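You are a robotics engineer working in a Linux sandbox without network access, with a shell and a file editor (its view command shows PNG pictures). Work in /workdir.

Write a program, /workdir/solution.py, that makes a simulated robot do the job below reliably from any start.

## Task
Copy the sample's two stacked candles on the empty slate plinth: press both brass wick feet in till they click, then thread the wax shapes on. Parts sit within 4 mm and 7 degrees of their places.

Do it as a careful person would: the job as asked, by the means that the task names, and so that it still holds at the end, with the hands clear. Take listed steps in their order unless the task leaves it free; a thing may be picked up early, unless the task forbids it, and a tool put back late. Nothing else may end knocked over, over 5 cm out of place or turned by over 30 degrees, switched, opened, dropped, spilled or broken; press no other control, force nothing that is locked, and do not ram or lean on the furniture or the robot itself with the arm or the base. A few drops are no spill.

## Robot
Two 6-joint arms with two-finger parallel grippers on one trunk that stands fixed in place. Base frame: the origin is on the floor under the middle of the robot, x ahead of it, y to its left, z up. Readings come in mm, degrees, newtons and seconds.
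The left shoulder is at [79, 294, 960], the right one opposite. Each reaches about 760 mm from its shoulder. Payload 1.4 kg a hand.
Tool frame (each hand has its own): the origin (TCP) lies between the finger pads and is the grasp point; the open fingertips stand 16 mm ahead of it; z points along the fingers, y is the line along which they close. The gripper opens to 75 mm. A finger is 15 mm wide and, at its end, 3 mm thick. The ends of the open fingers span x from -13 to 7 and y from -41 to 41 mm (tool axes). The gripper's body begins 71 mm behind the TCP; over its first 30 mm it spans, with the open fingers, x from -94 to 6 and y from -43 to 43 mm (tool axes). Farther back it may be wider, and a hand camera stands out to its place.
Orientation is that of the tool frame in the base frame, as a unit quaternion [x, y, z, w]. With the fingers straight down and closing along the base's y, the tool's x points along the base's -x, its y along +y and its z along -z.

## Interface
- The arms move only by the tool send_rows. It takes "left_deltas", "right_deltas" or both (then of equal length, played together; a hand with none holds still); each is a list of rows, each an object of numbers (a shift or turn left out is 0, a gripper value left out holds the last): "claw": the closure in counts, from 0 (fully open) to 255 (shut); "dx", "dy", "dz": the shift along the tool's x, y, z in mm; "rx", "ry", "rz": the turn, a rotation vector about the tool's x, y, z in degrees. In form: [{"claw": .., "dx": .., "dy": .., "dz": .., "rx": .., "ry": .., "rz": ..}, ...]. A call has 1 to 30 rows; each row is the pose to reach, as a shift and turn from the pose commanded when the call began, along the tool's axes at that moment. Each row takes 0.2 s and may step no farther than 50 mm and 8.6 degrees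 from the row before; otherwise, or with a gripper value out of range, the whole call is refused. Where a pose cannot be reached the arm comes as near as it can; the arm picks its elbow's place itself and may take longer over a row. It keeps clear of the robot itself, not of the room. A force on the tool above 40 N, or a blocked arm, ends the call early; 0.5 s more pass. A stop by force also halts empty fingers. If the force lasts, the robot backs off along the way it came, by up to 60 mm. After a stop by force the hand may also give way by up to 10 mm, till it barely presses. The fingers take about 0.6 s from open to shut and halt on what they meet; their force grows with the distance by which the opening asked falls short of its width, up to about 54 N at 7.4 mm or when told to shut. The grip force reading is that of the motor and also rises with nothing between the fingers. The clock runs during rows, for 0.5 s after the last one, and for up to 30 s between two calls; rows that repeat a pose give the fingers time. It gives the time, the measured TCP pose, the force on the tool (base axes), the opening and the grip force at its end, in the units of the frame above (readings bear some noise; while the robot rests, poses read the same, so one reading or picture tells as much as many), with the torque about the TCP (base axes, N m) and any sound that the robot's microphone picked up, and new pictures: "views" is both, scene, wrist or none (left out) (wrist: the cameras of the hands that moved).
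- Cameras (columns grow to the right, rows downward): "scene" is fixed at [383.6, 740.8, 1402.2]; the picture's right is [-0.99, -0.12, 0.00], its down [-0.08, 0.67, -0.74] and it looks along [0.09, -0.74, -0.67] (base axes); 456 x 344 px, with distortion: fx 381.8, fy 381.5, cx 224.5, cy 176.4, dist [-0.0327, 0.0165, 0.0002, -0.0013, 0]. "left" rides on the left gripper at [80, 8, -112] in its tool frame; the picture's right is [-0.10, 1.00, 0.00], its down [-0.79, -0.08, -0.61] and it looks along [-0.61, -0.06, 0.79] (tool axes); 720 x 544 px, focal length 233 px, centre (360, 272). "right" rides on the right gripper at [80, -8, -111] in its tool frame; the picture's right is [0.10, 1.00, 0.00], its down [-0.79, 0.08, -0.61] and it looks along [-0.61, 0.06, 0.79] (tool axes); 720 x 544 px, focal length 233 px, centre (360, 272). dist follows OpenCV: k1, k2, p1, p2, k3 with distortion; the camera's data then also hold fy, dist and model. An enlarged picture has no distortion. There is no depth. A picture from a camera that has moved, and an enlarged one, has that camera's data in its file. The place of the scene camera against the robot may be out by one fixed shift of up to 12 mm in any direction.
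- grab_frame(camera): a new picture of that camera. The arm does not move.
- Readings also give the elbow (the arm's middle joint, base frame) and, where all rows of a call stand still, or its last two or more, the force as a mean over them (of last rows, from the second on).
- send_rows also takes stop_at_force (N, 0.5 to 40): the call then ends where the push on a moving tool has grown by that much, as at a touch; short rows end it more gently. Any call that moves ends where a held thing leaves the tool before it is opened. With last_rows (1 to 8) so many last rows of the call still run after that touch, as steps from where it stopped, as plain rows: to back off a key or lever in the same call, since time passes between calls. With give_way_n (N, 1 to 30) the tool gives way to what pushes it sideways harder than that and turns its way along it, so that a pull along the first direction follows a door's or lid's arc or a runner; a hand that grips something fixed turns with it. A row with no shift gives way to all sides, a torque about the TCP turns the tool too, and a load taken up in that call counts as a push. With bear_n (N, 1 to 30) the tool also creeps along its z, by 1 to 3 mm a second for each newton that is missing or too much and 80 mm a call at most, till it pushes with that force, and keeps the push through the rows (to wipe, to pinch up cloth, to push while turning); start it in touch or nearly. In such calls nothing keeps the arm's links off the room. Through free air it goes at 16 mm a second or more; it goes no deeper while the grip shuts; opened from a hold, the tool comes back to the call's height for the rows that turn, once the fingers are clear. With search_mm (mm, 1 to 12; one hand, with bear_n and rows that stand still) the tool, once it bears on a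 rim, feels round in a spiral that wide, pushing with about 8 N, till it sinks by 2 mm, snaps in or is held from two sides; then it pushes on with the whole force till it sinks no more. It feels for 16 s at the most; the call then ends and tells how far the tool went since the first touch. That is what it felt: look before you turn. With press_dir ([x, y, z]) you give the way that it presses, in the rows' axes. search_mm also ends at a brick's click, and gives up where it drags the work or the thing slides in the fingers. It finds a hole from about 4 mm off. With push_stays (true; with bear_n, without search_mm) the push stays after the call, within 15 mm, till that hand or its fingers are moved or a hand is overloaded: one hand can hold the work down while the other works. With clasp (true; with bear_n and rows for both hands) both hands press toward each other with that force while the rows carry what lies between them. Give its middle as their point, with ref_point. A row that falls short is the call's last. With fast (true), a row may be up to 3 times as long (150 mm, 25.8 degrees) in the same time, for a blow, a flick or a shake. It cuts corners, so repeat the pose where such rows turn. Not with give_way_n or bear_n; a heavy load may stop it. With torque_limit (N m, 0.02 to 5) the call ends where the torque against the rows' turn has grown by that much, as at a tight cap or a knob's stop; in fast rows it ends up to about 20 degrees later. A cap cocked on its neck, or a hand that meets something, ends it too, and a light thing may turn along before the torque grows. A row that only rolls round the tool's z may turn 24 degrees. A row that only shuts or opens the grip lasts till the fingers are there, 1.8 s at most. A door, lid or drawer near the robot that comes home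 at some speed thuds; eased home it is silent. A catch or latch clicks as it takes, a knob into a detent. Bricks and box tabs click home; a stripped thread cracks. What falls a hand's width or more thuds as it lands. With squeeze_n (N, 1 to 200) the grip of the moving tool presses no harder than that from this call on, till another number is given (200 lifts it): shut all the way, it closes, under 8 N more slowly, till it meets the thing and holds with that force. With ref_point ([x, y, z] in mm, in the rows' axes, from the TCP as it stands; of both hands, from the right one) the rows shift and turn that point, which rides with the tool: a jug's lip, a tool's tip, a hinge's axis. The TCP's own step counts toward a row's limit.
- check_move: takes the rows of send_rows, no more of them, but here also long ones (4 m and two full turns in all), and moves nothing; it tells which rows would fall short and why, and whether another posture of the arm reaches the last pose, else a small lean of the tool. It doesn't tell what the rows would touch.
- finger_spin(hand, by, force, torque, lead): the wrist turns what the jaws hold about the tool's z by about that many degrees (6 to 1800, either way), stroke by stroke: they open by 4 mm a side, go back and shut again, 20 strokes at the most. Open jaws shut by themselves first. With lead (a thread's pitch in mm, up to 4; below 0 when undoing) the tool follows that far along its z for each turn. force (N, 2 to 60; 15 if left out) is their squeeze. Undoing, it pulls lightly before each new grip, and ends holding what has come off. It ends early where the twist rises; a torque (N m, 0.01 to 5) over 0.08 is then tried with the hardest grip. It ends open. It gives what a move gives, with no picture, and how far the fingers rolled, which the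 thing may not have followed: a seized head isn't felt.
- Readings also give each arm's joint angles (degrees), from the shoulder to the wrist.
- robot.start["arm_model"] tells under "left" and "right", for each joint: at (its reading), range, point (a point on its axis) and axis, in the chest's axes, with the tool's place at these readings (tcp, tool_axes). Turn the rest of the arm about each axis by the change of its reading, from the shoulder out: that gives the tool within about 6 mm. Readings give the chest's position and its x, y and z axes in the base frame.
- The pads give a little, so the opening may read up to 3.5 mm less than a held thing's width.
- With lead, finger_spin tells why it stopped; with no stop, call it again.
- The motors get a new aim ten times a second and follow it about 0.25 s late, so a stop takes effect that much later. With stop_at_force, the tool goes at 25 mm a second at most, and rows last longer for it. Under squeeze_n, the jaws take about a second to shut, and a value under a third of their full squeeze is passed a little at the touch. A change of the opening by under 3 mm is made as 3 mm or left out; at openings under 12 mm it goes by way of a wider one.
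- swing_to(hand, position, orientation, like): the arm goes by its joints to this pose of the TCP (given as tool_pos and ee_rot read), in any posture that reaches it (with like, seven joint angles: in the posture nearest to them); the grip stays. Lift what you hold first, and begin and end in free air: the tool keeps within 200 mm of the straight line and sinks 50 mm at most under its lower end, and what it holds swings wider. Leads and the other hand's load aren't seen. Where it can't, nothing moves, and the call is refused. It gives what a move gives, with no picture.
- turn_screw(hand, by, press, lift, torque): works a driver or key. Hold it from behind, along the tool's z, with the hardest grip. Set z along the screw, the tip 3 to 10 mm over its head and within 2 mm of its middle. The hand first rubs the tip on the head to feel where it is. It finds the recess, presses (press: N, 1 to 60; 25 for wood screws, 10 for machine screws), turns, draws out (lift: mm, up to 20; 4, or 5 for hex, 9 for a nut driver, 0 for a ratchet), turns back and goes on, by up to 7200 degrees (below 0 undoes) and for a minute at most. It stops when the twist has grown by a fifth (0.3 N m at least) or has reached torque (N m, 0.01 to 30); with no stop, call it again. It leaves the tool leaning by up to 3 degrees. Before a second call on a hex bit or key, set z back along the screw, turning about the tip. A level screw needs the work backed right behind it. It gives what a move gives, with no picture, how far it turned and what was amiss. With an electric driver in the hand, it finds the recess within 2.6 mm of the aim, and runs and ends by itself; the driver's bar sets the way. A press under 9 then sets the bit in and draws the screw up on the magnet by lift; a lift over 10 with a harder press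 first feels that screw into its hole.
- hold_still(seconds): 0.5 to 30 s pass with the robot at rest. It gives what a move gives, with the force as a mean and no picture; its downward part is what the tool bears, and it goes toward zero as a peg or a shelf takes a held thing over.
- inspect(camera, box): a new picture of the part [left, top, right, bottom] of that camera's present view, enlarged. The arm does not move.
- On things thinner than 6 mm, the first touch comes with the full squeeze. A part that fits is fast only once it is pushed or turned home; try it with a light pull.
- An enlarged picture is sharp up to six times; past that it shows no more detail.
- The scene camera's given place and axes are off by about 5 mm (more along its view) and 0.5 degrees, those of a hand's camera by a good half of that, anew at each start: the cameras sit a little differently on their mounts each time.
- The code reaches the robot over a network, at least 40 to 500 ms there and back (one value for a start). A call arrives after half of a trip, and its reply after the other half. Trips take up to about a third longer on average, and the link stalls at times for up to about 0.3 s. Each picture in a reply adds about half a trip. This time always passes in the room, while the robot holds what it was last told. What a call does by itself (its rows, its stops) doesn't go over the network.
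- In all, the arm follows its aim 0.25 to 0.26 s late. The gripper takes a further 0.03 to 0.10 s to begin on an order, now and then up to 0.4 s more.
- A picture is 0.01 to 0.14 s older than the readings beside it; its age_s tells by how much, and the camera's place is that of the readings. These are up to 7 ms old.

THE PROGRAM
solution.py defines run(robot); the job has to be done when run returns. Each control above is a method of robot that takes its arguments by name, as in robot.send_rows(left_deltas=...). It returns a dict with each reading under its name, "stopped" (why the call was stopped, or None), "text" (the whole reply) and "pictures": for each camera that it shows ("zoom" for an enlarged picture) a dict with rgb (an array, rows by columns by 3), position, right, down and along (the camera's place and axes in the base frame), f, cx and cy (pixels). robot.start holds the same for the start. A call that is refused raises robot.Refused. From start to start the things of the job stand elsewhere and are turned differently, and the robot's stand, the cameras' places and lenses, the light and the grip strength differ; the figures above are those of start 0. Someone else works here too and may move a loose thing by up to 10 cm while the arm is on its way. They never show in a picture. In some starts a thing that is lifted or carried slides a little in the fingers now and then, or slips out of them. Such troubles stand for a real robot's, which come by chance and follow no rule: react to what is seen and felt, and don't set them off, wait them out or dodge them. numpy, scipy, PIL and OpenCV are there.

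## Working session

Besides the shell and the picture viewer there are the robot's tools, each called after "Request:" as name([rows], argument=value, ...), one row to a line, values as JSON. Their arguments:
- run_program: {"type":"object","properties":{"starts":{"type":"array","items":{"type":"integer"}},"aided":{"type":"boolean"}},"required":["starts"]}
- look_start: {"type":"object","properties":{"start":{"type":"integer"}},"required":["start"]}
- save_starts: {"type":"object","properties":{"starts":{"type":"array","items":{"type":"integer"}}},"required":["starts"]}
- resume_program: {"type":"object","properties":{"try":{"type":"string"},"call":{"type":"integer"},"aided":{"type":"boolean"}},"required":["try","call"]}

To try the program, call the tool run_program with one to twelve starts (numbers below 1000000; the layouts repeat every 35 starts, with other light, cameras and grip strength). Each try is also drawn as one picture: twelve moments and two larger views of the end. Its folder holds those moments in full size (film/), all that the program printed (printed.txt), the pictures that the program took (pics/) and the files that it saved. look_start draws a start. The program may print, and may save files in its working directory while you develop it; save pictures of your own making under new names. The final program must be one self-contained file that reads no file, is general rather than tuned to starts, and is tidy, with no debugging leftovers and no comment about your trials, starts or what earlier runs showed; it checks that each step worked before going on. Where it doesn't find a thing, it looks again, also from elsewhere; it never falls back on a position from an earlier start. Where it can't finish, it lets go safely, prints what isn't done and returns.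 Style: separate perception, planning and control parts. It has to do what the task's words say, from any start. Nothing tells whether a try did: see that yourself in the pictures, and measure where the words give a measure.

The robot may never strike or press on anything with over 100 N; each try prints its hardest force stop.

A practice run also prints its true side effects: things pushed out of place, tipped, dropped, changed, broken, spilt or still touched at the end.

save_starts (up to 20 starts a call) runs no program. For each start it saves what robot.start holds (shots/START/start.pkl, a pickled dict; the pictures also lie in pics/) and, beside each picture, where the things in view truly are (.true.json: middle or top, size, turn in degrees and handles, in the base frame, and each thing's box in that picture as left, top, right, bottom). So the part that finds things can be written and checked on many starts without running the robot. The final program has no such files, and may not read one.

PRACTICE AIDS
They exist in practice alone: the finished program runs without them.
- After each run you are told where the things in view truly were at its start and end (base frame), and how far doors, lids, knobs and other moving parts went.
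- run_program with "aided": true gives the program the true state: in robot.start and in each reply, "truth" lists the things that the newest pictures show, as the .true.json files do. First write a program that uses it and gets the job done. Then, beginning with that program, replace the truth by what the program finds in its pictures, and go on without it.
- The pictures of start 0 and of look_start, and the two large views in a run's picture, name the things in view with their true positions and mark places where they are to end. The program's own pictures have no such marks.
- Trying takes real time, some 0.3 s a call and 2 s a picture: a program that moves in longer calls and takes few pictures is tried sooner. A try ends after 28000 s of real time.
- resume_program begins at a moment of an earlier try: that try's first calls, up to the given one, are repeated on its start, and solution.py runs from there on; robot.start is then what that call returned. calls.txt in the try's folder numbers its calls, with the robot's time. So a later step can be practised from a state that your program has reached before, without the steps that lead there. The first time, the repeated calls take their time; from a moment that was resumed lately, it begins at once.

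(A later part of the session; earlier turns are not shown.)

```bash
cd /workdir && mkdir -p dev && cat > dev/truth.py <<'E'
import json,pickle,glob,numpy as np
def truth(s):
    seen={}
    for c in ('scene','left','right'):
        for t in json.load(open(f'/workdir/shots/{s}/pics/000_{c}.true.json'))['things']:
            seen[(t['name'],tuple(t['centre']))]=t
    return list(seen.values())
def start(s): return pickle.load(open(f'/workdir/shots/{s}/start.pkl','rb'))
E
cd dev && python3 -c "
from truth import *
for s in range(35):
    d=start(s);p=d['pictures']['scene']
    print('---',s,'cam',p['position'],p['along'],p['f'],p['rgb'].shape,d['left_tool_pos'],d['right_tool_pos'],d['pictures']['left']['f'],d['pictures']['left']['rgb'].shape)
    print('; '.join(f\"{t['name'].replace(' wax','')} {int(t['centre'][0])},{int(t['centre'][1])}\"+(f\" yaw{t['yaw']} z{t['foot_top_z']} {t['size']}\" if 'wax' not in t['name'] else '') for t in truth(s)))
"
```

```text
--- 0 cam [ 383.6  740.8 1402.2] [ 0.0895 -0.7363 -0.6707] 381.8 (344, 456, 3) [347.4, 186.2, 960.6] [278.6, -440.0, 959.4] 233.0 (544, 720, 3)
empty slate plinth 480,70 yaw-90.0 z[740.0, 760.0] [200.0, 96.0, 20.0]; red disc 510,-368; cream rosette 375,274; green saucer 348,-302; yellow disc 494,371; pink rosette 354,-57; blue cone 557,274; teal disc 375,75; orange ball 541,-153; purple rosette 588,-78; cream saucer 481,240; red ball 470,-203; footed wick 673,313 yaw148.0 z[740.0, 882.0] [44.0, 44.0, 142.0]; footed wick 673,-1 yaw-89.0 z[740.0, 882.0] [44.0, 44.0, 142.0]
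--- 1 cam [ 156.1 -392.8 1692.6] [ 0.3224  0.44   -0.8381] 451.1 (344, 456, 3) [283.2, 272.5, 961.4] [306.7, -379.8, 989.6] 233.0 (544, 720, 3)
empty slate plinth 574,110 yaw-96.0 z[740.0, 760.0] [200.0, 96.0, 20.0]; red disc 531,-231; cream rosette 432,260; green saucer 414,76; yellow disc 599,529; pink rosette 386,-45; blue cone 424,373; teal disc 560,400; orange ball 600,-45; purple rosette 467,-92; cream saucer 335,36; red ball 674,-48; footed wick 421,534 yaw-58.0 z[740.0, 882.0] [44.0, 44.0, 142.0]; footed wick 390,-345 yaw151.0 z[740.0, 882.0] [44.0, 44.0, 142.0]
--- 2 cam [ 186.  -613.3 1585.8] [ 0.2548  0.5842 -0.7706] 340.9 (344, 456, 3) [291.4, 162.0, 1016.7] [317.3, -103.8, 961.5] 233.0 (544, 720, 3)
empty slate plinth 473,18 yaw-85.0 z[740.0, 760.0] [200.0, 96.0, 20.0]; red disc 314,-5; cream rosette 391,210; green saucer 404,-254; yellow disc 527,434; pink rosette 262,-127; blue cone 556,263; teal disc 357,340; orange ball 437,-401; purple rosette 353,-101; cream saucer 525,178; red ball 576,-119; footed wick 326,116 yaw26.0 z[740.0, 882.0] [44.0, 44.0, 142.0]; footed wick 245,-262 yaw179.0 z[740.0, 882.0] [44.0, 44.0, 142.0]; sample sign 703,-43 yaw-78.0 z[740.0, 792.0] [116.0, 44.0, 52.0]
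--- 3 cam [ 302.4  772.4 1476.7] [ 0.0303 -0.7076 -0.706 ] 451.1 (344, 456, 3) [252.8, 100.8, 1023.0] [266.1, -457.2, 959.1] 233.0 (544, 720, 3)
empty slate plinth 577,156 yaw-175.0 z[740.0, 760.0] [200.0, 96.0, 20.0]; red disc 503,-358; cream rosette 352,136; green saucer 292,-104; yellow disc 305,5; pink rosette 465,-183; blue cone 326,325; teal disc 455,263; orange ball 380,-129; purple rosette 327,-282; cream saucer 506,-12; red ball 619,-258; footed wick 583,-175 yaw-94.0 z[740.0, 882.0] [44.0, 44.0, 142.0]; footed wick 304,-188 yaw159.0 z[740.0, 882.0] [44.0, 44.0, 142.0]
--- 4 cam [  10.8 -725.7 1104.4] [ 0.5035  0.8091 -0.3031] 428.6 (344, 456, 3) [370.0, 252.3, 961.6] [310.8, -121.7, 961.8] 233.0 (544, 720, 3)
empty slate plinth 570,37 yaw94.0 z[740.0, 760.0] [200.0, 96.0, 20.0]; red disc 356,-200; cream rosette 287,253; green saucer 376,15; yellow disc 406,350; pink rosette 460,-23; blue cone 386,156; teal disc 538,453; orange ball 333,-327; purple rosette 435,-137; cream saucer 583,338; red ball 513,-139; footed wick 519,221 yaw-41.0 z[740.0, 882.0] [44.0, 44.0, 142.0]; footed wick 462,-313 yaw28.0 z[740.0, 882.0] [44.0, 44.0, 142.0]; sample sign 683,-127 yaw-100.0 z[740.0, 792.0] [116.0, 44.0, 52.0]
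--- 5 cam [  91.1  326.7 1803.5] [ 0.1647 -0.2817 -0.9453] 344.3 (344, 456, 3) [257.2, 93.8, 1023.4] [283.7, -174.5, 1016.0] 233.0 (544, 720, 3)
empty slate plinth 397,-20 yaw-24.0 z[740.0, 760.0] [200.0, 96.0, 20.0]; red disc 321,-263; cream rosette 413,206; green saucer 224,-349; yellow disc 522,416; pink rosette 222,-102; blue cone 291,305; teal disc 352,392; orange ball 479,-300; purple rosette 350,-149; cream saucer 204,-21; red ball 305,-370; footed wick 394,125 yaw-37.0 z[740.0, 882.0] [44.0, 44.0, 142.0]; footed wick 452,-228 yaw-94.0 z[740.0, 882.0] [44.0, 44.0, 142.0]
--- 6 cam [ 167.8  119.1 1811.6] [ 0.1009 -0.174  -0.9796] 367.9 (344, 456, 3) [271.6, 36.4, 984.2] [298.2, -257.5, 989.3] 233.0 (544, 720, 3)
empty slate plinth 480,-69 yaw-151.0 z[740.0, 760.0] [200.0, 96.0, 20.0]; red disc 415,-371; cream rosette 316,199; green saucer 265,-327; yellow disc 265,344; pink rosette 297,-244; blue cone 278,60; teal disc 293,-115; orange ball 393,-520; purple rosette 380,-227; cream saucer 412,270; red ball 584,-264; footed wick 439,106 yaw-129.0 z[740.0, 882.0] [44.0, 44.0, 142.0]; footed wick 482,-208 yaw116.0 z[740.0, 882.0] [44.0, 44.0, 142.0]
--- 7 cam [ 257.4 -325.8 1791.9] [ 0.1275  0.2371 -0.9631] 389.7 (344, 456, 3) [282.2, 429.8, 959.1] [318.7, -233.0, 962.0] 233.0 (544, 720, 3)
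empty slate plinth 456,-85 yaw-172.0 z[740.0, 760.0] [200.0, 96.0, 20.0]; red disc 488,-463; cream rosette 429,51; green saucer 658,-256; yellow disc 643,22; pink rosette 333,-265; blue cone 328,99; teal disc 431,214; orange ball 612,-62; purple rosette 410,-224; cream saucer 628,234; red ball 481,-285; footed wick 507,121 yaw-18.0 z[740.0, 882.0] [44.0, 44.0, 142.0]; footed wick 335,-353 yaw160.0 z[740.0, 882.0] [44.0, 44.0, 142.0]
--- 8 cam [  -2.   703.5 1101.1] [ 0.5822 -0.7608 -0.2868] 446.8 (344, 456, 3) [300.6, 145.8, 961.8] [305.4, -132.9, 962.1] 233.0 (544, 720, 3)
empty slate plinth 371,10 yaw-7.0 z[740.0, 760.0] [200.0, 96.0, 20.0]; red disc 420,-415; cream rosette 308,208; green saucer 475,-313; yellow disc 390,127; pink rosette 322,-94; blue cone 615,162; teal disc 530,48; orange ball 497,-244; purple rosette 426,-127; cream saucer 418,333; red ball 612,-222; footed wick 506,272 yaw-4.0 z[740.0, 882.0] [44.0, 44.0, 142.0]; footed wick 527,-89 yaw62.0 z[740.0, 882.0] [44.0, 44.0, 142.0]; sample sign 679,-67 yaw-95.0 z[740.0, 792.0] [116.0, 44.0, 52.0]
--- 9 cam [  76.3 -347.2 1631.7] [ 0.389   0.4624 -0.7968] 451.1 (344, 456, 3) [283.6, 311.8, 986.3] [306.7, -378.9, 957.5] 233.0 (544, 720, 3)
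empty slate plinth 480,165 yaw176.0 z[740.0, 760.0] [200.0, 96.0, 20.0]; red disc 577,-136; cream rosette 382,298; green saucer 576,43; yellow disc 406,391; pink rosette 333,-71; blue cone 448,307; teal disc 558,389; orange ball 443,17; purple rosette 442,-63; cream saucer 314,175; red ball 591,-250; footed wick 354,473 yaw22.0 z[740.0, 882.0] [44.0, 44.0, 142.0]; footed wick 498,-318 yaw65.0 z[740.0, 882.0] [44.0, 44.0, 142.0]
--- 10 cam [ -31.9 -701.2 1200.5] [ 0.5713  0.7036 -0.4226] 401.4 (344, 456, 3) [311.2, 123.3, 961.2] [293.7, -158.5, 1023.5] 233.0 (544, 720, 3)
empty slate plinth 430,70 yaw-90.0 z[740.0, 760.0] [200.0, 96.0, 20.0]; red disc 591,-308; cream rosette 360,308; green saucer 329,-224; yellow disc 385,393; pink rosette 302,-62; blue cone 651,27; teal disc 461,327; orange ball 535,107; purple rosette 494,-112; cream saucer 449,236; red ball 299,-339; footed wick 570,177 yaw-90.0 z[740.0, 882.0] [44.0, 44.0, 142.0]; footed wick 311,109 yaw-75.0 z[740.0, 882.0] [44.0, 44.0, 142.0]; finished sample 687,202 yaw-86.0 z[740.0, 897.0] [200.0, 96.0, 157.0]; sample sign 628,-139 yaw-85.0 z[740.0, 792.0] [116.0, 44.0, 52.0]
--- 11 cam [  67.8  207.5 2138.6] [ 0.2451 -0.1283 -0.961 ] 451.1 (344, 456, 3) [318.1, 234.3, 1001.0] [283.5, -429.4, 958.5] 233.0 (544, 720, 3)
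empty slate plinth 504,84 yaw-92.0 z[740.0, 760.0] [200.0, 96.0, 20.0]; red disc 614,102; cream rosette 414,252; green saucer 345,-349; yellow disc 492,265; pink rosette 386,-6; blue cone 699,373; teal disc 368,466; orange ball 418,-284; purple rosette 475,-80; cream saucer 349,161; red ball 614,-222; footed wick 368,332 yaw-172.0 z[740.0, 882.0] [44.0, 44.0, 142.0]; footed wick 555,-139 yaw63.0 z[740.0, 882.0] [44.0, 44.0, 142.0]
--- 12 cam [ 356.7  847.9 1274.3] [ 0.0272 -0.8983 -0.4386] 377.6 (344, 456, 3) [273.3, 25.9, 962.2] [318.0, -234.6, 961.8] 233.0 (544, 720, 3)
empty slate plinth 581,-136 yaw-57.0 z[740.0, 760.0] [200.0, 96.0, 20.0]; red disc 409,-614; cream rosette 345,47; green saucer 368,-54; yellow disc 590,255; pink rosette 395,-226; blue cone 336,249; teal disc 428,206; orange ball 672,-415; purple rosette 483,-342; cream saucer 621,26; red ball 370,-337; footed wick 315,-211 yaw-79.0 z[740.0, 882.0] [44.0, 44.0, 142.0]; footed wick 390,-491 yaw-39.0 z[740.0, 882.0] [44.0, 44.0, 142.0]
--- 13 cam [ -97.4  -13.3 2147.9] [ 0.4045  0.1265 -0.9058] 451.1 (344, 456, 3) [283.3, 174.8, 1000.4] [288.7, -419.0, 957.3] 233.0 (544, 720, 3)
empty slate plinth 486,78 yaw101.0 z[740.0, 760.0] [200.0, 96.0, 20.0]; red disc 490,-278; cream rosette 380,244; green saucer 351,-28; yellow disc 296,146; pink rosette 437,-179; blue cone 424,489; teal disc 569,371; orange ball 409,-251; purple rosette 458,-86; cream saucer 585,-111; red ball 438,-366; footed wick 685,54 yaw-113.0 z[740.0, 882.0] [44.0, 44.0, 142.0]; footed wick 630,138 yaw3.0 z[740.0, 882.0] [44.0, 44.0, 142.0]
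--- 14 cam [  26.7   -3.  1474.5] [ 0.4809 -0.0198 -0.8766] 179.0 (344, 456, 3) [353.4, 176.5, 962.0] [288.4, -168.5, 983.8] 233.0 (544, 720, 3)
empty slate plinth 495,-118 yaw-92.0 z[740.0, 760.0] [200.0, 96.0, 20.0]; red disc 268,-331; cream rosette 350,215; green saucer 324,108; yellow disc 417,378; pink rosette 251,-115; blue cone 502,34; teal disc 437,193; orange ball 258,-254; purple rosette 360,-179; cream saucer 337,-14; red ball 439,-290; footed wick 545,170 yaw149.0 z[740.0, 882.0] [44.0, 44.0, 142.0]; footed wick 352,-440 yaw86.0 z[740.0, 882.0] [44.0, 44.0, 142.0]; sample sign 612,-135 yaw-116.0 z[740.0, 792.0] [116.0, 44.0, 52.0]; finished sample 701,92 yaw-65.0 z[740.0, 897.0] [200.0, 96.0, 157.0]
--- 15 cam [ 128.7 -685.5 1369.1] [ 0.2845  0.681  -0.6747] 451.1 (344, 456, 3) [264.4, 460.8, 960.1] [256.4, -95.4, 1002.5] 233.0 (544, 720, 3)
empty slate plinth 296,-20 yaw-161.0 z[740.0, 760.0] [200.0, 96.0, 20.0]; red disc 325,-295; cream rosette 200,189; green saucer 422,-186; yellow disc 349,204; pink rosette 241,-172; blue cone 436,222; teal disc 523,251; orange ball 494,-92; purple rosette 309,-150; cream saucer 450,347; red ball 406,-338; footed wick 414,122 yaw-92.0 z[740.0, 882.0] [44.0, 44.0, 142.0]; footed wick 464,12 yaw-2.0 z[740.0, 882.0] [44.0, 44.0, 142.0]; sample sign 584,-224 yaw-95.0 z[740.0, 792.0] [116.0, 44.0, 52.0]
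--- 16 cam [  16. -704. 1074.] [ 0.5049  0.8292 -0.2398] 451.1 (344, 456, 3) [292.4, 160.4, 1029.0] [267.0, -52.3, 961.7] 233.0 (544, 720, 3)
empty slate plinth 444,81 yaw16.0 z[740.0, 760.0] [200.0, 96.0, 20.0]; red disc 631,-66; cream rosette 335,336; green saucer 312,-172; yellow disc 371,442; pink rosette 310,-57; blue cone 596,189; teal disc 553,410; orange ball 596,72; purple rosette 409,-77; cream saucer 526,514; red ball 407,-256; footed wick 276,216 yaw-169.0 z[740.0, 882.0] [44.0, 44.0, 142.0]; footed wick 355,205 yaw-164.0 z[740.0, 882.0] [44.0, 44.0, 142.0]
--- 17 cam [ 178.9 -796.6 1149.9] [ 0.1524  0.9226 -0.3544] 423.1 (344, 456, 3) [353.8, 174.0, 961.3] [312.8, -118.2, 962.1] 233.0 (544, 720, 3)
empty slate plinth 564,56 yaw92.0 z[740.0, 760.0] [200.0, 96.0, 20.0]; red disc 321,71; cream rosette 324,299; green saucer 298,-287; yellow disc 406,482; pink rosette 301,-62; blue cone 296,165; teal disc 503,335; orange ball 234,24; purple rosette 418,-62; cream saucer 406,336; red ball 423,-186; footed wick 533,243 yaw-151.0 z[740.0, 882.0] [44.0, 44.0, 142.0]; footed wick 393,227 yaw-32.0 z[740.0, 882.0] [44.0, 44.0, 142.0]; sample sign 642,-126 yaw-95.0 z[740.0, 792.0] [116.0, 44.0, 52.0]; finished sample 711,177 yaw-81.0 z[740.0, 897.0] [200.0, 96.0, 157.0]
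--- 18 cam [  39.1 -423.2 1641.3] [ 0.2527  0.4009 -0.8806] 372.6 (344, 456, 3) [277.9, 186.0, 1012.5] [275.3, -445.9, 960.4] 233.0 (544, 720, 3)
empty slate plinth 384,44 yaw68.0 z[740.0, 760.0] [200.0, 96.0, 20.0]; red disc 241,-51; cream rosette 247,219; green saucer 563,-147; yellow disc 555,139; pink rosette 237,-140; blue cone 330,248; teal disc 399,325; orange ball 523,-48; purple rosette 403,-123; cream saucer 492,277; red ball 418,-389; footed wick 234,131 yaw171.0 z[740.0, 882.0] [44.0, 44.0, 142.0]; footed wick 319,-381 yaw61.0 z[740.0, 882.0] [44.0, 44.0, 142.0]
--- 19 cam [ -228.5 -1290.3  1989.1] [ 0.2926  0.6574 -0.6944] 451.1 (344, 456, 3) [273.3, -4.5, 962.3] [269.3, -287.9, 1013.2] 233.0 (544, 720, 3)
empty slate plinth 276,-73 yaw9.0 z[740.0, 760.0] [200.0, 96.0, 20.0]; red disc 462,-146; cream rosette 282,95; green saucer 330,-465; yellow disc 357,131; pink rosette 209,-279; blue cone 458,-45; teal disc 537,260; orange ball 355,-335; purple rosette 297,-255; cream saucer 342,219; red ball 310,-182; footed wick 261,255 yaw-144.0 z[740.0, 882.0] [44.0, 44.0, 142.0]; footed wick 481,-275 yaw-77.0 z[740.0, 882.0] [44.0, 44.0, 142.0]; sample sign 578,-228 yaw-88.0 z[740.0, 792.0] [116.0, 44.0, 52.0]; finished sample 655,34 yaw-92.0 z[740.0, 897.0] [200.0, 96.0, 157.0]
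--- 20 cam [  17.2  849.7 1343.8] [ 0.305  -0.7475 -0.5901] 381.5 (344, 456, 3) [329.5, 217.9, 1002.4] [265.7, -63.5, 961.7] 233.0 (544, 720, 3)
empty slate plinth 311,95 yaw85.0 z[740.0, 760.0] [200.0, 96.0, 20.0]; red disc 438,-200; cream rosette 346,242; green saucer 238,-183; yellow disc 254,484; pink rosette 271,-56; blue cone 545,175; teal disc 501,448; orange ball 556,-12; purple rosette 425,-12; cream saucer 454,181; red ball 492,-102; footed wick 297,348 yaw51.0 z[740.0, 882.0] [44.0, 44.0, 142.0]; footed wick 476,69 yaw-128.0 z[740.0, 882.0] [44.0, 44.0, 142.0]; sample sign 637,-88 yaw-102.0 z[740.0, 792.0] [116.0, 44.0, 52.0]; finished sample 680,108 yaw-93.0 z[740.0, 897.0] [200.0, 96.0, 157.0]
--- 21 cam [  22.6    8.1 1471.3] [ 0.4388  0.0518 -0.8971] 197.0 (344, 456, 3) [343.0, 196.3, 961.6] [263.5, -71.7, 991.0] 233.0 (544, 720, 3)
empty slate plinth 492,39 yaw-108.0 z[740.0, 760.0] [200.0, 96.0, 20.0]; red disc 572,-120; cream rosette 387,265; green saucer 379,-316; yellow disc 285,437; pink rosette 286,-76; blue cone 466,380; teal disc 312,23; orange ball 586,-208; purple rosette 411,-144; cream saucer 561,294; red ball 284,-356; footed wick 293,161 yaw100.0 z[740.0, 882.0] [44.0, 44.0, 142.0]; footed wick 249,-182 yaw138.0 z[740.0, 882.0] [44.0, 44.0, 142.0]; finished sample 688,146 yaw-104.0 z[740.0, 897.0] [200.0, 96.0, 157.0]
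--- 22 cam [-133.4 1087.8 2132.6] [ 0.3286 -0.5495 -0.7682] 451.1 (344, 456, 3) [312.5, 240.2, 1007.0] [296.5, -405.2, 957.0] 233.0 (544, 720, 3)
empty slate plinth 500,189 yaw-94.0 z[740.0, 760.0] [200.0, 96.0, 20.0]; red disc 623,28; cream rosette 395,347; green saucer 448,-157; yellow disc 363,178; pink rosette 349,-76; blue cone 699,283; teal disc 566,422; orange ball 438,13; purple rosette 510,8; cream saucer 365,510; red ball 523,-80; footed wick 648,369 yaw-44.0 z[740.0, 882.0] [44.0, 44.0, 142.0]; footed wick 453,-357 yaw49.0 z[740.0, 882.0] [44.0, 44.0, 142.0]
--- 23 cam [ 156.6 -712.9 1160.1] [ 0.29    0.8926 -0.3453] 446.6 (344, 456, 3) [311.0, 306.9, 995.1] [271.8, 13.8, 960.7] 233.0 (544, 720, 3)
empty slate plinth 473,176 yaw-177.0 z[740.0, 760.0] [200.0, 96.0, 20.0]; red disc 540,-64; cream rosette 287,267; green saucer 349,-174; yellow disc 313,520; pink rosette 425,-29; blue cone 571,452; teal disc 670,536; orange ball 406,305; purple rosette 530,26; cream saucer 296,185; red ball 395,-103; footed wick 430,396 yaw37.0 z[740.0, 882.0] [44.0, 44.0, 142.0]; footed wick 323,115 yaw-18.0 z[740.0, 882.0] [44.0, 44.0, 142.0]; sample sign 624,11 yaw-92.0 z[740.0, 792.0] [116.0, 44.0, 52.0]
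--- 24 cam [ 169.3 -505.4 1694.7] [ 0.2532  0.4312 -0.866 ] 345.0 (344, 456, 3) [253.0, 473.6, 1014.6] [268.8, -450.1, 990.8] 233.0 (544, 720, 3)
empty slate plinth 448,43 yaw-85.0 z[740.0, 760.0] [200.0, 96.0, 20.0]; red disc 645,-76; cream rosette 520,278; green saucer 439,-373; yellow disc 660,446; pink rosette 338,-32; blue cone 520,206; teal disc 296,206; orange ball 564,-62; purple rosette 460,-144; cream saucer 562,114; red ball 510,-237; footed wick 493,377 yaw-178.0 z[740.0, 882.0] [44.0, 44.0, 142.0]; footed wick 546,-146 yaw-45.0 z[740.0, 882.0] [44.0, 44.0, 142.0]
--- 25 cam [-282.1 -195.9 1471.1] [ 0.7582  0.1081 -0.643 ] 451.1 (344, 456, 3) [306.7, 133.2, 987.9] [351.6, -179.2, 961.4] 233.0 (544, 720, 3)
empty slate plinth 309,-12 yaw-140.0 z[740.0, 760.0] [200.0, 96.0, 20.0]; red disc 467,-146; cream rosette 379,148; green saucer 548,-87; yellow disc 253,310; pink rosette 305,-186; blue cone 454,-58; teal disc 522,202; orange ball 436,-331; purple rosette 387,-198; cream saucer 549,-3; red ball 309,-273; footed wick 355,229 yaw-92.0 z[740.0, 882.0] [44.0, 44.0, 142.0]; footed wick 258,-376 yaw-39.0 z[740.0, 882.0] [44.0, 44.0, 142.0]; sample sign 682,-178 yaw-128.0 z[740.0, 792.0] [116.0, 44.0, 52.0]; finished sample 703,26 yaw-114.0 z[740.0, 897.0] [200.0, 96.0, 157.0]
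--- 26 cam [ 162.8 -331.1 1783.4] [ 0.2753  0.1977 -0.9408] 340.8 (344, 456, 3) [307.2, 382.9, 959.7] [327.5, -297.9, 961.8] 233.0 (544, 720, 3)
empty slate plinth 444,-168 yaw-2.0 z[740.0, 760.0] [200.0, 96.0, 20.0]; red disc 582,-310; cream rosette 344,36; green saucer 563,-526; yellow disc 557,179; pink rosette 344,-290; blue cone 413,-45; teal disc 611,-3; orange ball 447,-436; purple rosette 474,-283; cream saucer 428,266; red ball 520,-403; footed wick 374,171 yaw83.0 z[740.0, 882.0] [44.0, 44.0, 142.0]; footed wick 598,-228 yaw-116.0 z[740.0, 882.0] [44.0, 44.0, 142.0]; sample sign 687,-353 yaw-88.0 z[740.0, 792.0] [116.0, 44.0, 52.0]
--- 27 cam [  209.1 -1189.2  1532.3] [ 0.1643  0.8201 -0.5481] 451.1 (344, 456, 3) [308.3, 126.0, 961.5] [344.4, -190.1, 961.5] 233.0 (544, 720, 3)
empty slate plinth 371,34 yaw-177.0 z[740.0, 760.0] [200.0, 96.0, 20.0]; red disc 577,-161; cream rosette 345,198; green saucer 440,-423; yellow disc 435,189; pink rosette 344,-82; blue cone 282,299; teal disc 471,294; orange ball 489,-277; purple rosette 416,-95; cream saucer 560,0; red ball 292,-166; footed wick 494,-74 yaw10.0 z[740.0, 882.0] [44.0, 44.0, 142.0]; footed wick 404,-177 yaw-169.0 z[740.0, 882.0] [44.0, 44.0, 142.0]; finished sample 676,217 yaw-74.0 z[740.0, 897.0] [200.0, 96.0, 157.0]
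--- 28 cam [  26.8    3.2 1474.6] [ 0.4826  0.0209 -0.8756] 186.7 (344, 456, 3) [309.8, 242.0, 960.9] [298.0, -407.1, 959.4] 233.0 (544, 720, 3)
empty slate plinth 480,160 yaw-178.0 z[740.0, 760.0] [200.0, 96.0, 20.0]; red disc 491,-304; cream rosette 402,294; green saucer 381,39; yellow disc 645,186; pink rosette 320,-105; blue cone 569,365; teal disc 397,425; orange ball 584,-50; purple rosette 418,-134; cream saucer 475,-23; red ball 489,-115; footed wick 298,113 yaw-148.0 z[740.0, 882.0] [44.0, 44.0, 142.0]; footed wick 370,-214 yaw75.0 z[740.0, 882.0] [44.0, 44.0, 142.0]
--- 29 cam [ 456.8  917.1 1646.5] [ 0.0307 -0.7549 -0.6551] 451.1 (344, 456, 3) [314.2, 104.9, 961.8] [276.6, -187.2, 1013.5] 233.0 (544, 720, 3)
empty slate plinth 431,-92 yaw85.0 z[740.0, 760.0] [200.0, 96.0, 20.0]; red disc 377,-535; cream rosette 346,117; green saucer 560,-231; yellow disc 362,255; pink rosette 367,-246; blue cone 639,130; teal disc 323,0; orange ball 589,-404; purple rosette 475,-256; cream saucer 564,-44; red ball 390,-320; footed wick 480,178 yaw-34.0 z[740.0, 882.0] [44.0, 44.0, 142.0]; footed wick 548,65 yaw-61.0 z[740.0, 882.0] [44.0, 44.0, 142.0]
--- 30 cam [ 227.8 1352.1 1982.6] [ 0.0787 -0.7379 -0.6703] 451.1 (344, 456, 3) [325.4, 219.3, 960.8] [268.5, -50.1, 999.8] 233.0 (544, 720, 3)
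empty slate plinth 296,209 yaw-179.0 z[740.0, 760.0] [200.0, 96.0, 20.0]; red disc 260,-232; cream rosette 272,322; green saucer 458,-305; yellow disc 205,449; pink rosette 252,9; blue cone 383,310; teal disc 508,65; orange ball 546,-172; purple rosette 379,-81; cream saucer 309,412; red ball 269,-143; footed wick 376,94 yaw25.0 z[740.0, 882.0] [44.0, 44.0, 142.0]; footed wick 538,-41 yaw-106.0 z[740.0, 882.0] [44.0, 44.0, 142.0]; finished sample 660,263 yaw-106.0 z[740.0, 897.0] [200.0, 96.0, 157.0]
--- 31 cam [ 530.   734.  1384.7] [-0.0328 -0.785  -0.6186] 334.3 (344, 456, 3) [258.9, 85.5, 1016.8] [351.9, -177.9, 961.3] 233.0 (544, 720, 3)
empty slate plinth 590,28 yaw-22.0 z[740.0, 760.0] [200.0, 96.0, 20.0]; red disc 609,-420; cream rosette 383,120; green saucer 500,-445; yellow disc 392,250; pink rosette 414,-247; blue cone 380,-8; teal disc 636,339; orange ball 486,-128; purple rosette 522,-196; cream saucer 518,260; red ball 416,-149; footed wick 673,190 yaw-169.0 z[740.0, 882.0] [44.0, 44.0, 142.0]; footed wick 662,-130 yaw-99.0 z[740.0, 882.0] [44.0, 44.0, 142.0]
--- 32 cam [ 185.2 -662.2 1070.1] [ 0.3225  0.8997 -0.2941] 448.6 (344, 456, 3) [294.1, 158.0, 1008.1] [309.6, -122.3, 960.4] 233.0 (544, 720, 3)
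empty slate plinth 429,38 yaw-93.0 z[740.0, 760.0] [200.0, 96.0, 20.0]; red disc 324,34; cream rosette 379,212; green saucer 532,36; yellow disc 438,334; pink rosette 293,-105; blue cone 572,163; teal disc 494,461; orange ball 327,-197; purple rosette 494,-141; cream saucer 493,231; red ball 406,-214; footed wick 307,169 yaw-157.0 z[740.0, 882.0] [44.0, 44.0, 142.0]; footed wick 539,-42 yaw-79.0 z[740.0, 882.0] [44.0, 44.0, 142.0]; sample sign 689,-95 yaw-100.0 z[740.0, 792.0] [116.0, 44.0, 52.0]
--- 33 cam [  23.8   11.  1472.7] [ 0.4534  0.0714 -0.8885] 226.7 (344, 456, 3) [320.4, 233.0, 1001.0] [265.6, -61.8, 961.5] 233.0 (544, 720, 3)
empty slate plinth 371,63 yaw-28.0 z[740.0, 760.0] [200.0, 96.0, 20.0]; red disc 278,-178; cream rosette 242,207; green saucer 329,-263; yellow disc 428,326; pink rosette 294,-91; blue cone 373,230; teal disc 545,187; orange ball 540,-59; purple rosette 375,-92; cream saucer 534,76; red ball 297,-357; footed wick 295,417 yaw134.0 z[740.0, 882.0] [44.0, 44.0, 142.0]; footed wick 448,-90 yaw153.0 z[740.0, 882.0] [44.0, 44.0, 142.0]; finished sample 666,113 yaw-88.0 z[740.0, 897.0] [200.0, 96.0, 157.0]; sample sign 642,-167 yaw-60.0 z[740.0, 792.0] [116.0, 44.0, 52.0]
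--- 34 cam [ 184.  -566.9 1672.6] [ 0.2854  0.4724 -0.8339] 307.0 (344, 456, 3) [303.0, 140.6, 961.5] [250.0, -477.0, 980.7] 233.0 (544, 720, 3)
empty slate plinth 463,-130 yaw161.0 z[740.0, 760.0] [200.0, 96.0, 20.0]; red disc 549,-547; cream rosette 453,63; green saucer 698,-234; yellow disc 611,180; pink rosette 420,-282; blue cone 548,318; teal disc 688,18; orange ball 513,-284; purple rosette 582,-271; cream saucer 544,32; red ball 685,-397; footed wick 423,223 yaw-7.0 z[740.0, 882.0] [44.0, 44.0, 142.0]; footed wick 669,-67 yaw-8.0 z[740.0, 882.0] [44.0, 44.0, 142.0]
```

```bash
cd /workdir/dev && python3 -c "
from truth import *
import cv2
for k in range(3):
    ims=[]
    for s in range(12*k,12*k+12):
        im=start(min(s,34))['pictures']['scene']['rgb'].copy(); cv2.putText(im,str(s),(5,20),0,0.7,(255,0,0),2); ims.append(im)
    cv2.imwrite(f'm{k}.png',np.vstack([np.hstack(ims[i*4:i*4+4]) for i in range(3)])[...,::-1])
"
```

```text
(no output)
```

View /workdir/dev/m0.png

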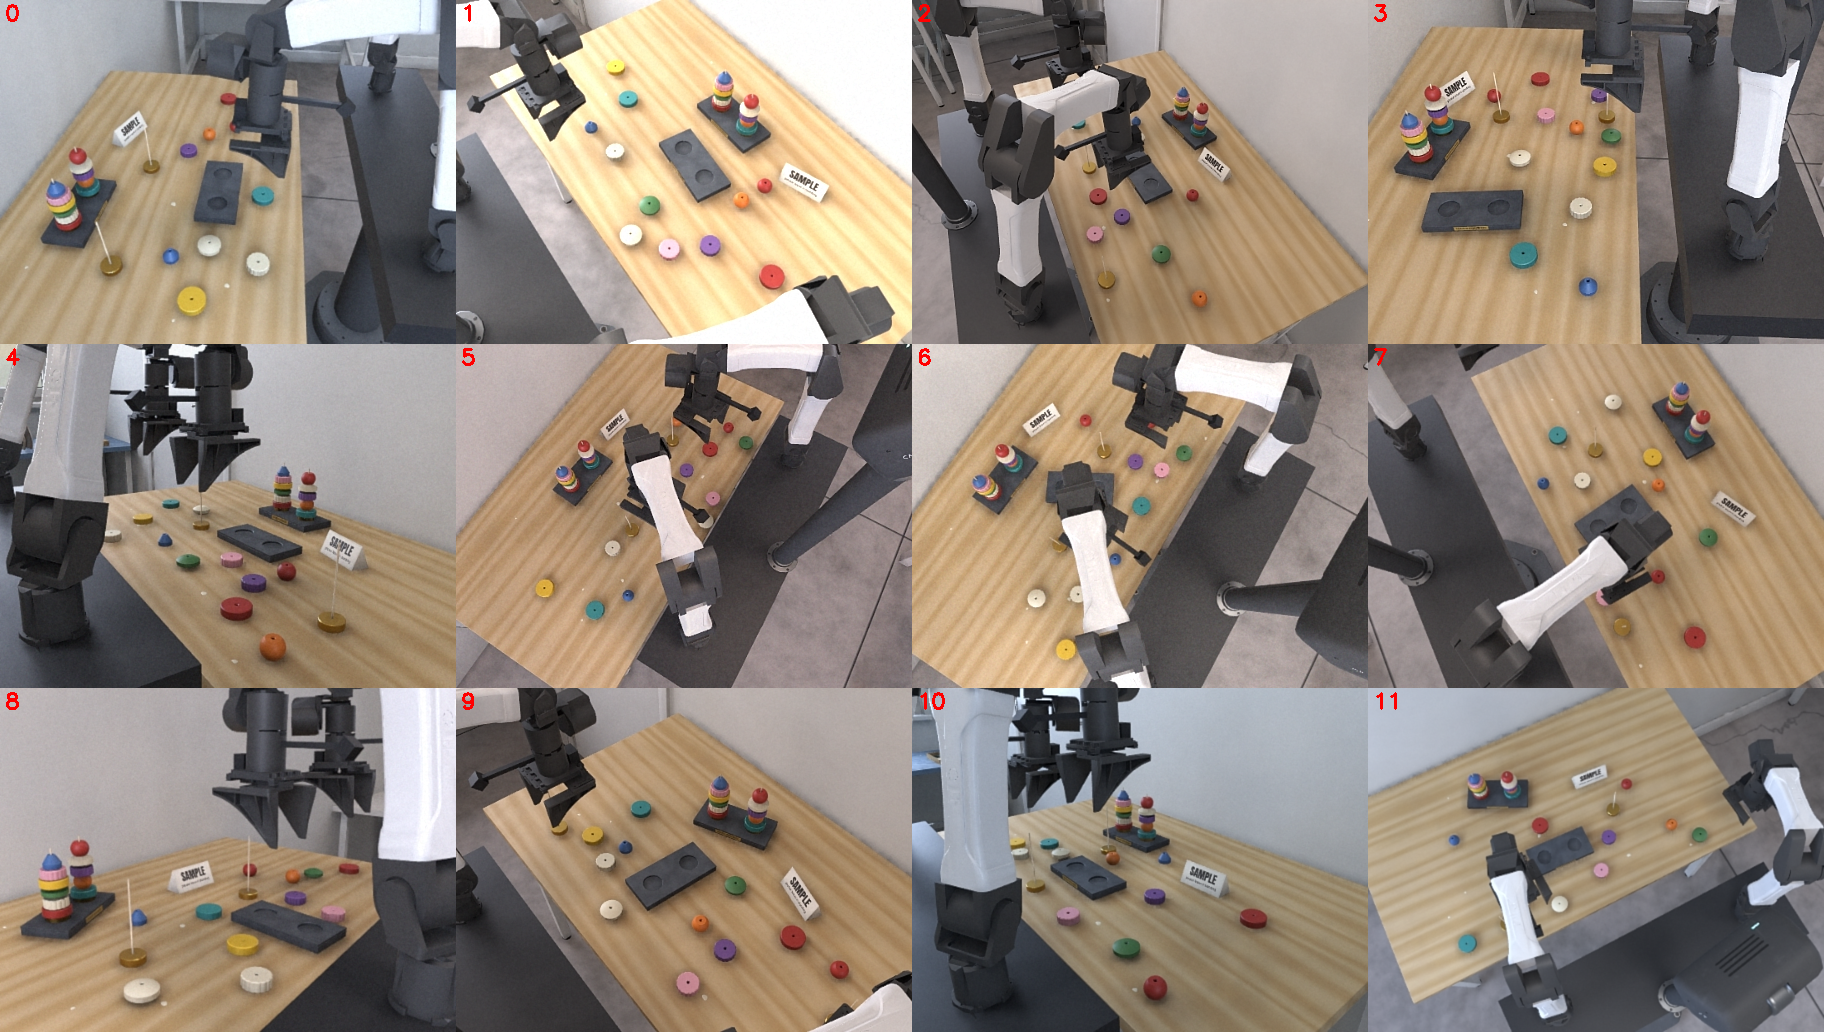

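View /workdir/dev/m1.png

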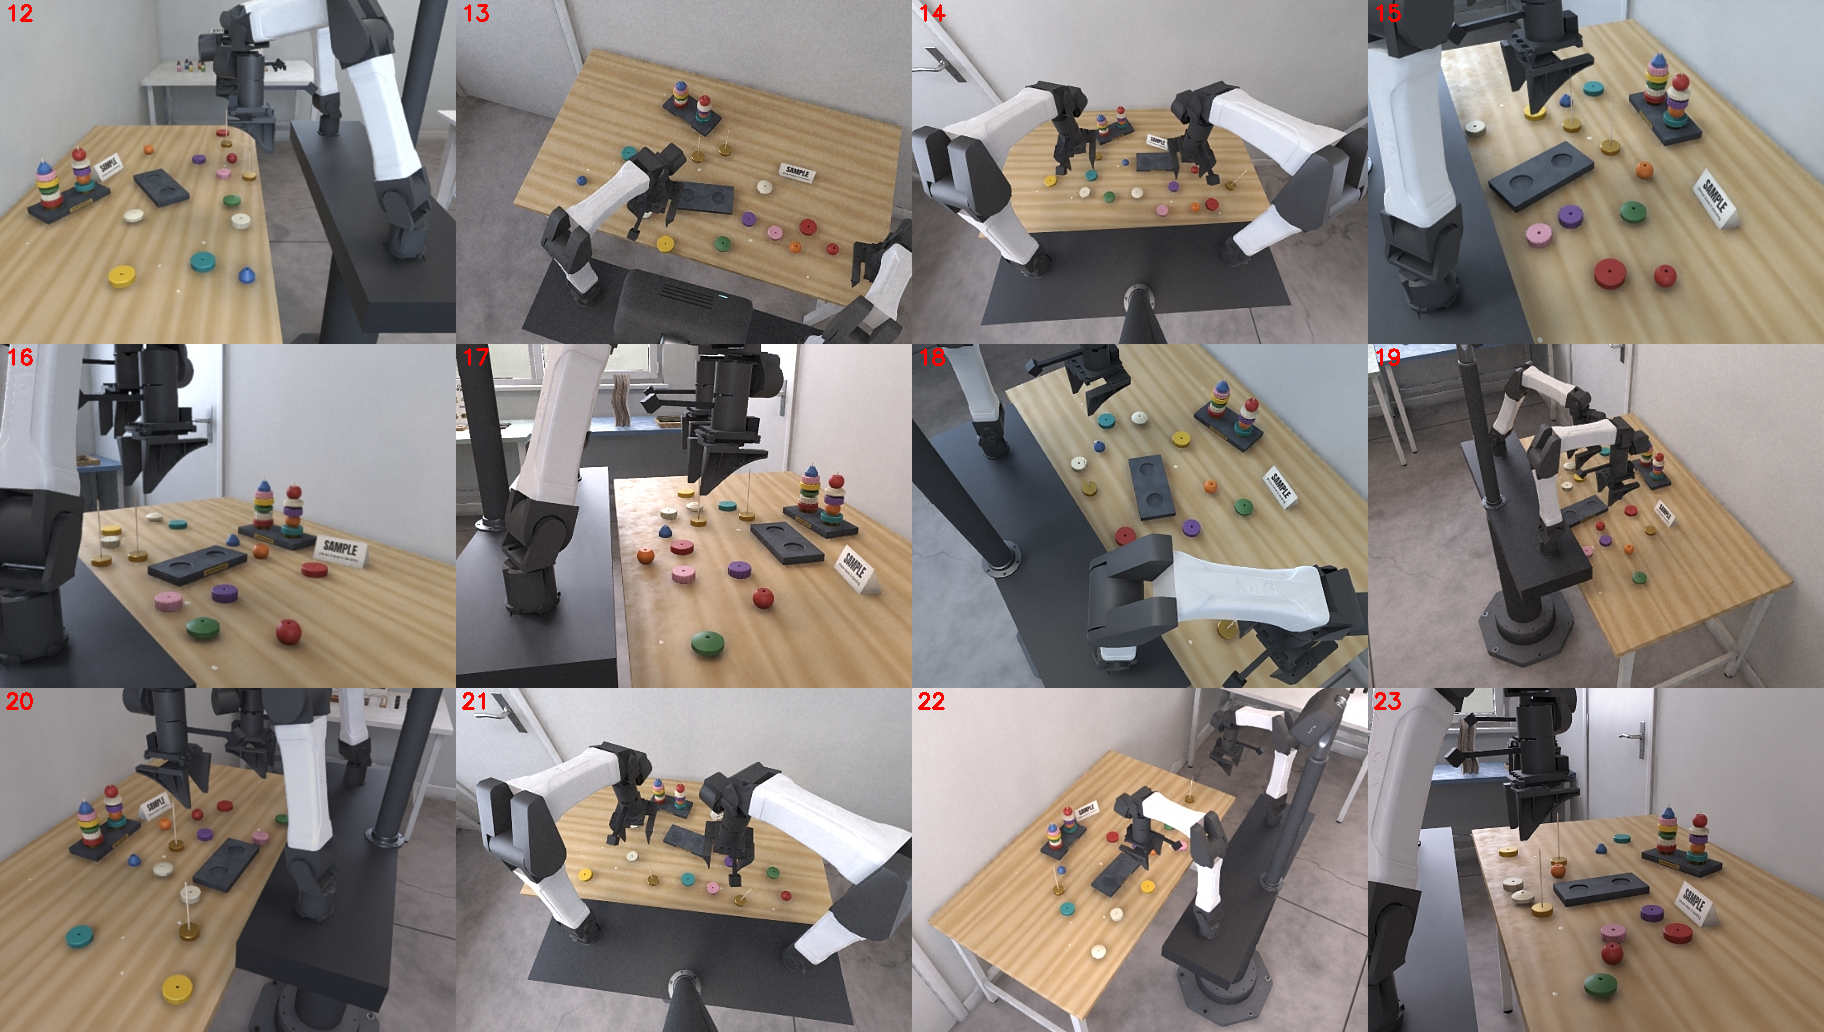

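View /workdir/dev/m2.png

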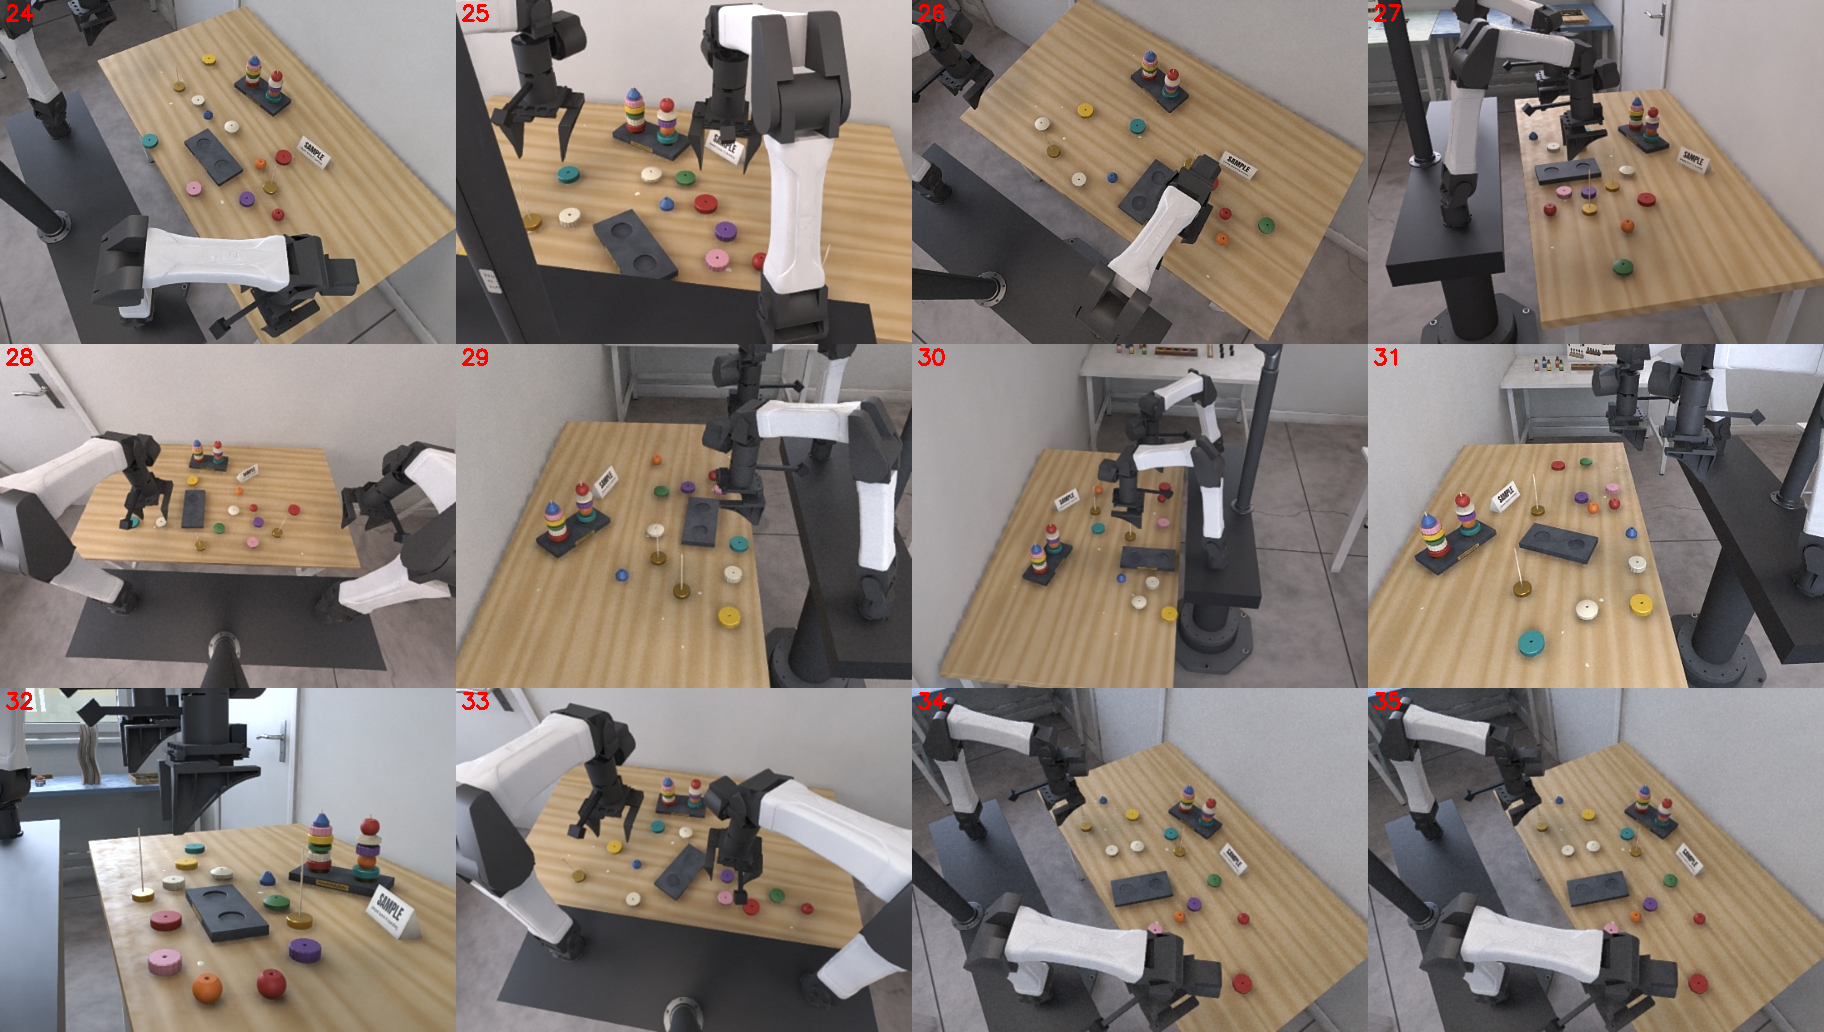

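```bash
cd /workdir && cat > solution.py <<'E'
import pickle
def run(robot):
    out=[]
    def z(cam,box):
        r=robot.inspect(camera=cam,box=box); p=r['pictures']['zoom']
        print({k:(v if k!='rgb' else v.shape) for k,v in p.items()}); out.append(r); return r
    r=z('scene',[280,110,400,210]); print(r['text']); print(r.keys())
    z('scene',[140,240,300,325])
    z('scene',[60,0,280,160])
    z('scene',[180,170,320,260])
    z('scene',[120,130,220,220])
    z('left',[270,180,450,316])
    z('left',[180,100,540,372])
    z('right',[180,100,540,372])
    z('right',[0,0,720,544])
    print(robot.start.get('truth'))
    r=robot.send_rows(left_deltas=[{'dz':-10,'claw':255}]*6,views='wrist'); print(r['text']); print(r.keys())
    z('left',[300,200,420,290])
    print(robot.check_move(left_deltas=[{'dx':-300}, {'dx':-200,'ry':-40}]))
    pickle.dump(out,open('z.pkl','wb'))
E
```

```text
(no output)
```

Request:
run_program(starts=[32], aided=true)

```text
start 32: the program ran to its end; ended at 3 s after 12 calls; force stops 0; side effects: none; picture: runs/004_start32/film.png
truly, at the start (base frame, mm): empty slate plinth middle [429.0, 38.0, 750.0], turned -93.0 degrees; red wax disc middle [324.0, 34.0, 748.0], turned 78.0 degrees; cream wax rosette middle [379.0, 212.0, 749.0], turned -90.0 degrees; green wax saucer middle [532.0, 36.0, 751.0], turned -166.0 degrees; yellow wax disc middle [438.0, 334.0, 748.0], turned 155.0 degrees; pink wax rosette middle [293.0, -105.0, 749.0], turned -55.0 degrees; blue wax cone middle [572.0, 163.0, 753.0], turned 9.0 degrees; teal wax disc middle [494.0, 461.0, 748.0], turned -80.0 degrees; orange wax ball middle [327.0, -197.0, 755.0], turned -99.0 degrees; purple wax rosette middle [494.0, -141.0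, 749.0], turned -79.0 degrees; cream wax saucer middle [493.0, 231.0, 751.0], turned -65.0 degrees; red wax ball middle [406.0, -214.0, 755.0], turned 31.0 degrees; footed wick middle [307.0, 169.0, 811.0], turned -157.0 degrees; footed wick middle [539.0, -42.0, 811.0], turned -79.0 degrees; sample sign middle [689.0, -95.0, 766.0], turned -100.0 degrees
truly, at the end (base frame, mm): empty slate plinth middle [429.0, 38.0, 750.0], turned -93.0 degrees; red wax disc middle [324.0, 34.0, 748.0], turned 78.0 degrees; cream wax rosette middle [379.0, 212.0, 749.0], turned -90.0 degrees; green wax saucer middle [532.0, 36.0, 751.0], turned -166.0 degrees; yellow wax disc middle [438.0, 334.0, 748.0], turned 155.0 degrees; pink wax rosette middle [293.0, -105.0, 749.0], turned -55.0 degrees; blue wax cone middle [572.0, 163.0, 753.0], turned 9.0 degrees; teal wax disc middle [494.0, 461.0, 748.0], turned -80.0 degrees; orange wax ball middle [327.0, -197.0, 755.0], turned -99.0 degrees; purple wax rosette middle [494.0, -141.0, 749.0], turned -79.0 degrees; cream wax saucer middle [493.0, 231.0, 751.0], turned -65.0 degrees; red wax ball middle [406.0, -214.0, 755.0], turned 31.0 degrees; footed wick middle [307.0, 169.0, 811.0], turned -157.0 degrees; footed wick middle [539.0, -42.0, 811.0], turned -79.0 degrees; sample sign middle [689.0, -95.0, 766.0], turned -100.0 degrees
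nt 4 at its end (1 is at the shoulder); short by 247.0 mm and 0.0 degrees; another posture of the arm reaches the last pose)', 'left hand would fall short': 'row 1, 2 (row 1: joint 4 at its end (1 is at the shoulder); short by 247.0 mm and 0.0 degrees; another posture of the arm reaches the last pose)', 'truth': [{'name': 'empty slate plinth', 'centre': [429.0, 38.0, 750.0], 'size': [200.0, 96.0, 20.0], 'yaw': -93.0, 'tilt': 0, 'foot_top_z': [740.0, 760.0]}, {'name': 'red wax disc', 'centre': [324.0, 34.0, 748.0], 'size': [54.0, 54.0, 16.0], 'yaw': 78.0, 'tilt': 0, 'foot_top_z': [740.0, 756.0]}, {'name': 'cream wax rosette', 'centre': [379.0, 212.0, 749.0], 'size': [47.0, 47.0, 18.0], 'yaw': -90.0, 'tilt': 0, 'foot_top_z': [740.0, 758.0]}, {'name': 'green wax saucer', 'centre': [532.0, 36.0, 751.0], 'size': [50.0, 50.0, 22.0], 'yaw': -166.0, 'tilt': 0, 'foot_top_z': [740.0, 762.0]}, {'name': 'yellow wax disc', 'centre': [438.0, 334.0, 748.0], 'size': [54.0, 54.0, 16.0], 'yaw': 155.0, 'tilt': 0, 'foot_top_z': [740.0, 756.0]}, {'name': 'pink wax rosette', 'centre': [293.0, -105.0, 749.0], 'size': [47.0, 47.0, 18.0], 'yaw': -55.0, 'tilt': 0, 'foot_top_z': [740.0, 758.0]}, {'name': 'blue wax cone', 'centre': [572.0, 163.0, 753.0], 'size': [34.0, 34.0, 26.0], 'yaw': 9.0, 'tilt': 0, 'foot_top_z': [740.0, 766.0]}, {'name': 'teal wax disc', 'centre': [494.0, 461.0, 748.0], 'size': [54.0, 54.0, 16.0], 'yaw': -80.0, 'tilt': 0, 'foot_top_z': [740.0, 756.0]}, {'name': 'orange wax ball', 'centre': [327.0, -197.0, 755.0], 'size': [38.0, 38.0, 30.0], 'yaw': -99.0, 'tilt': 0, 'foot_top_z': [740.0, 770.0]}, {'name': 'purple wax rosette', 'centre': [494.0, -141.0, 749.0], 'size': [47.0, 47.0, 18.0], 'yaw': -79.0, 'tilt': 0, 'foot_top_z': [740.0, 758.0]}, {'name': 'cream wax saucer', 'centre':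 [493.0, 231.0, 751.0], 'size': [50.0, 50.0, 22.0], 'yaw': -65.0, 'tilt': 0, 'foot_top_z': [740.0, 762.0]}, {'name': 'red wax ball', 'centre': [406.0, -214.0, 755.0], 'size': [38.0, 38.0, 30.0], 'yaw': 31.0, 'tilt': 0, 'foot_top_z': [740.0, 770.0]}, {'name': 'footed wick', 'centre': [307.0, 169.0, 811.0], 'size': [44.0, 44.0, 142.0], 'yaw': -157.0, 'tilt': 0, 'foot_top_z': [740.0, 882.0]}, {'name': 'footed wick', 'centre': [539.0, -42.0, 811.0], 'size': [44.0, 44.0, 142.0], 'yaw': -79.0, 'tilt': 0, 'foot_top_z': [740.0, 882.0]}, {'name': 'sample sign', 'centre': [689.0, -95.0, 766.0], 'size': [116.0, 44.0, 52.0], 'yaw': -100.0, 'tilt': 0, 'foot_top_z': [740.0, 792.0]}], 'pictures': {}}
```

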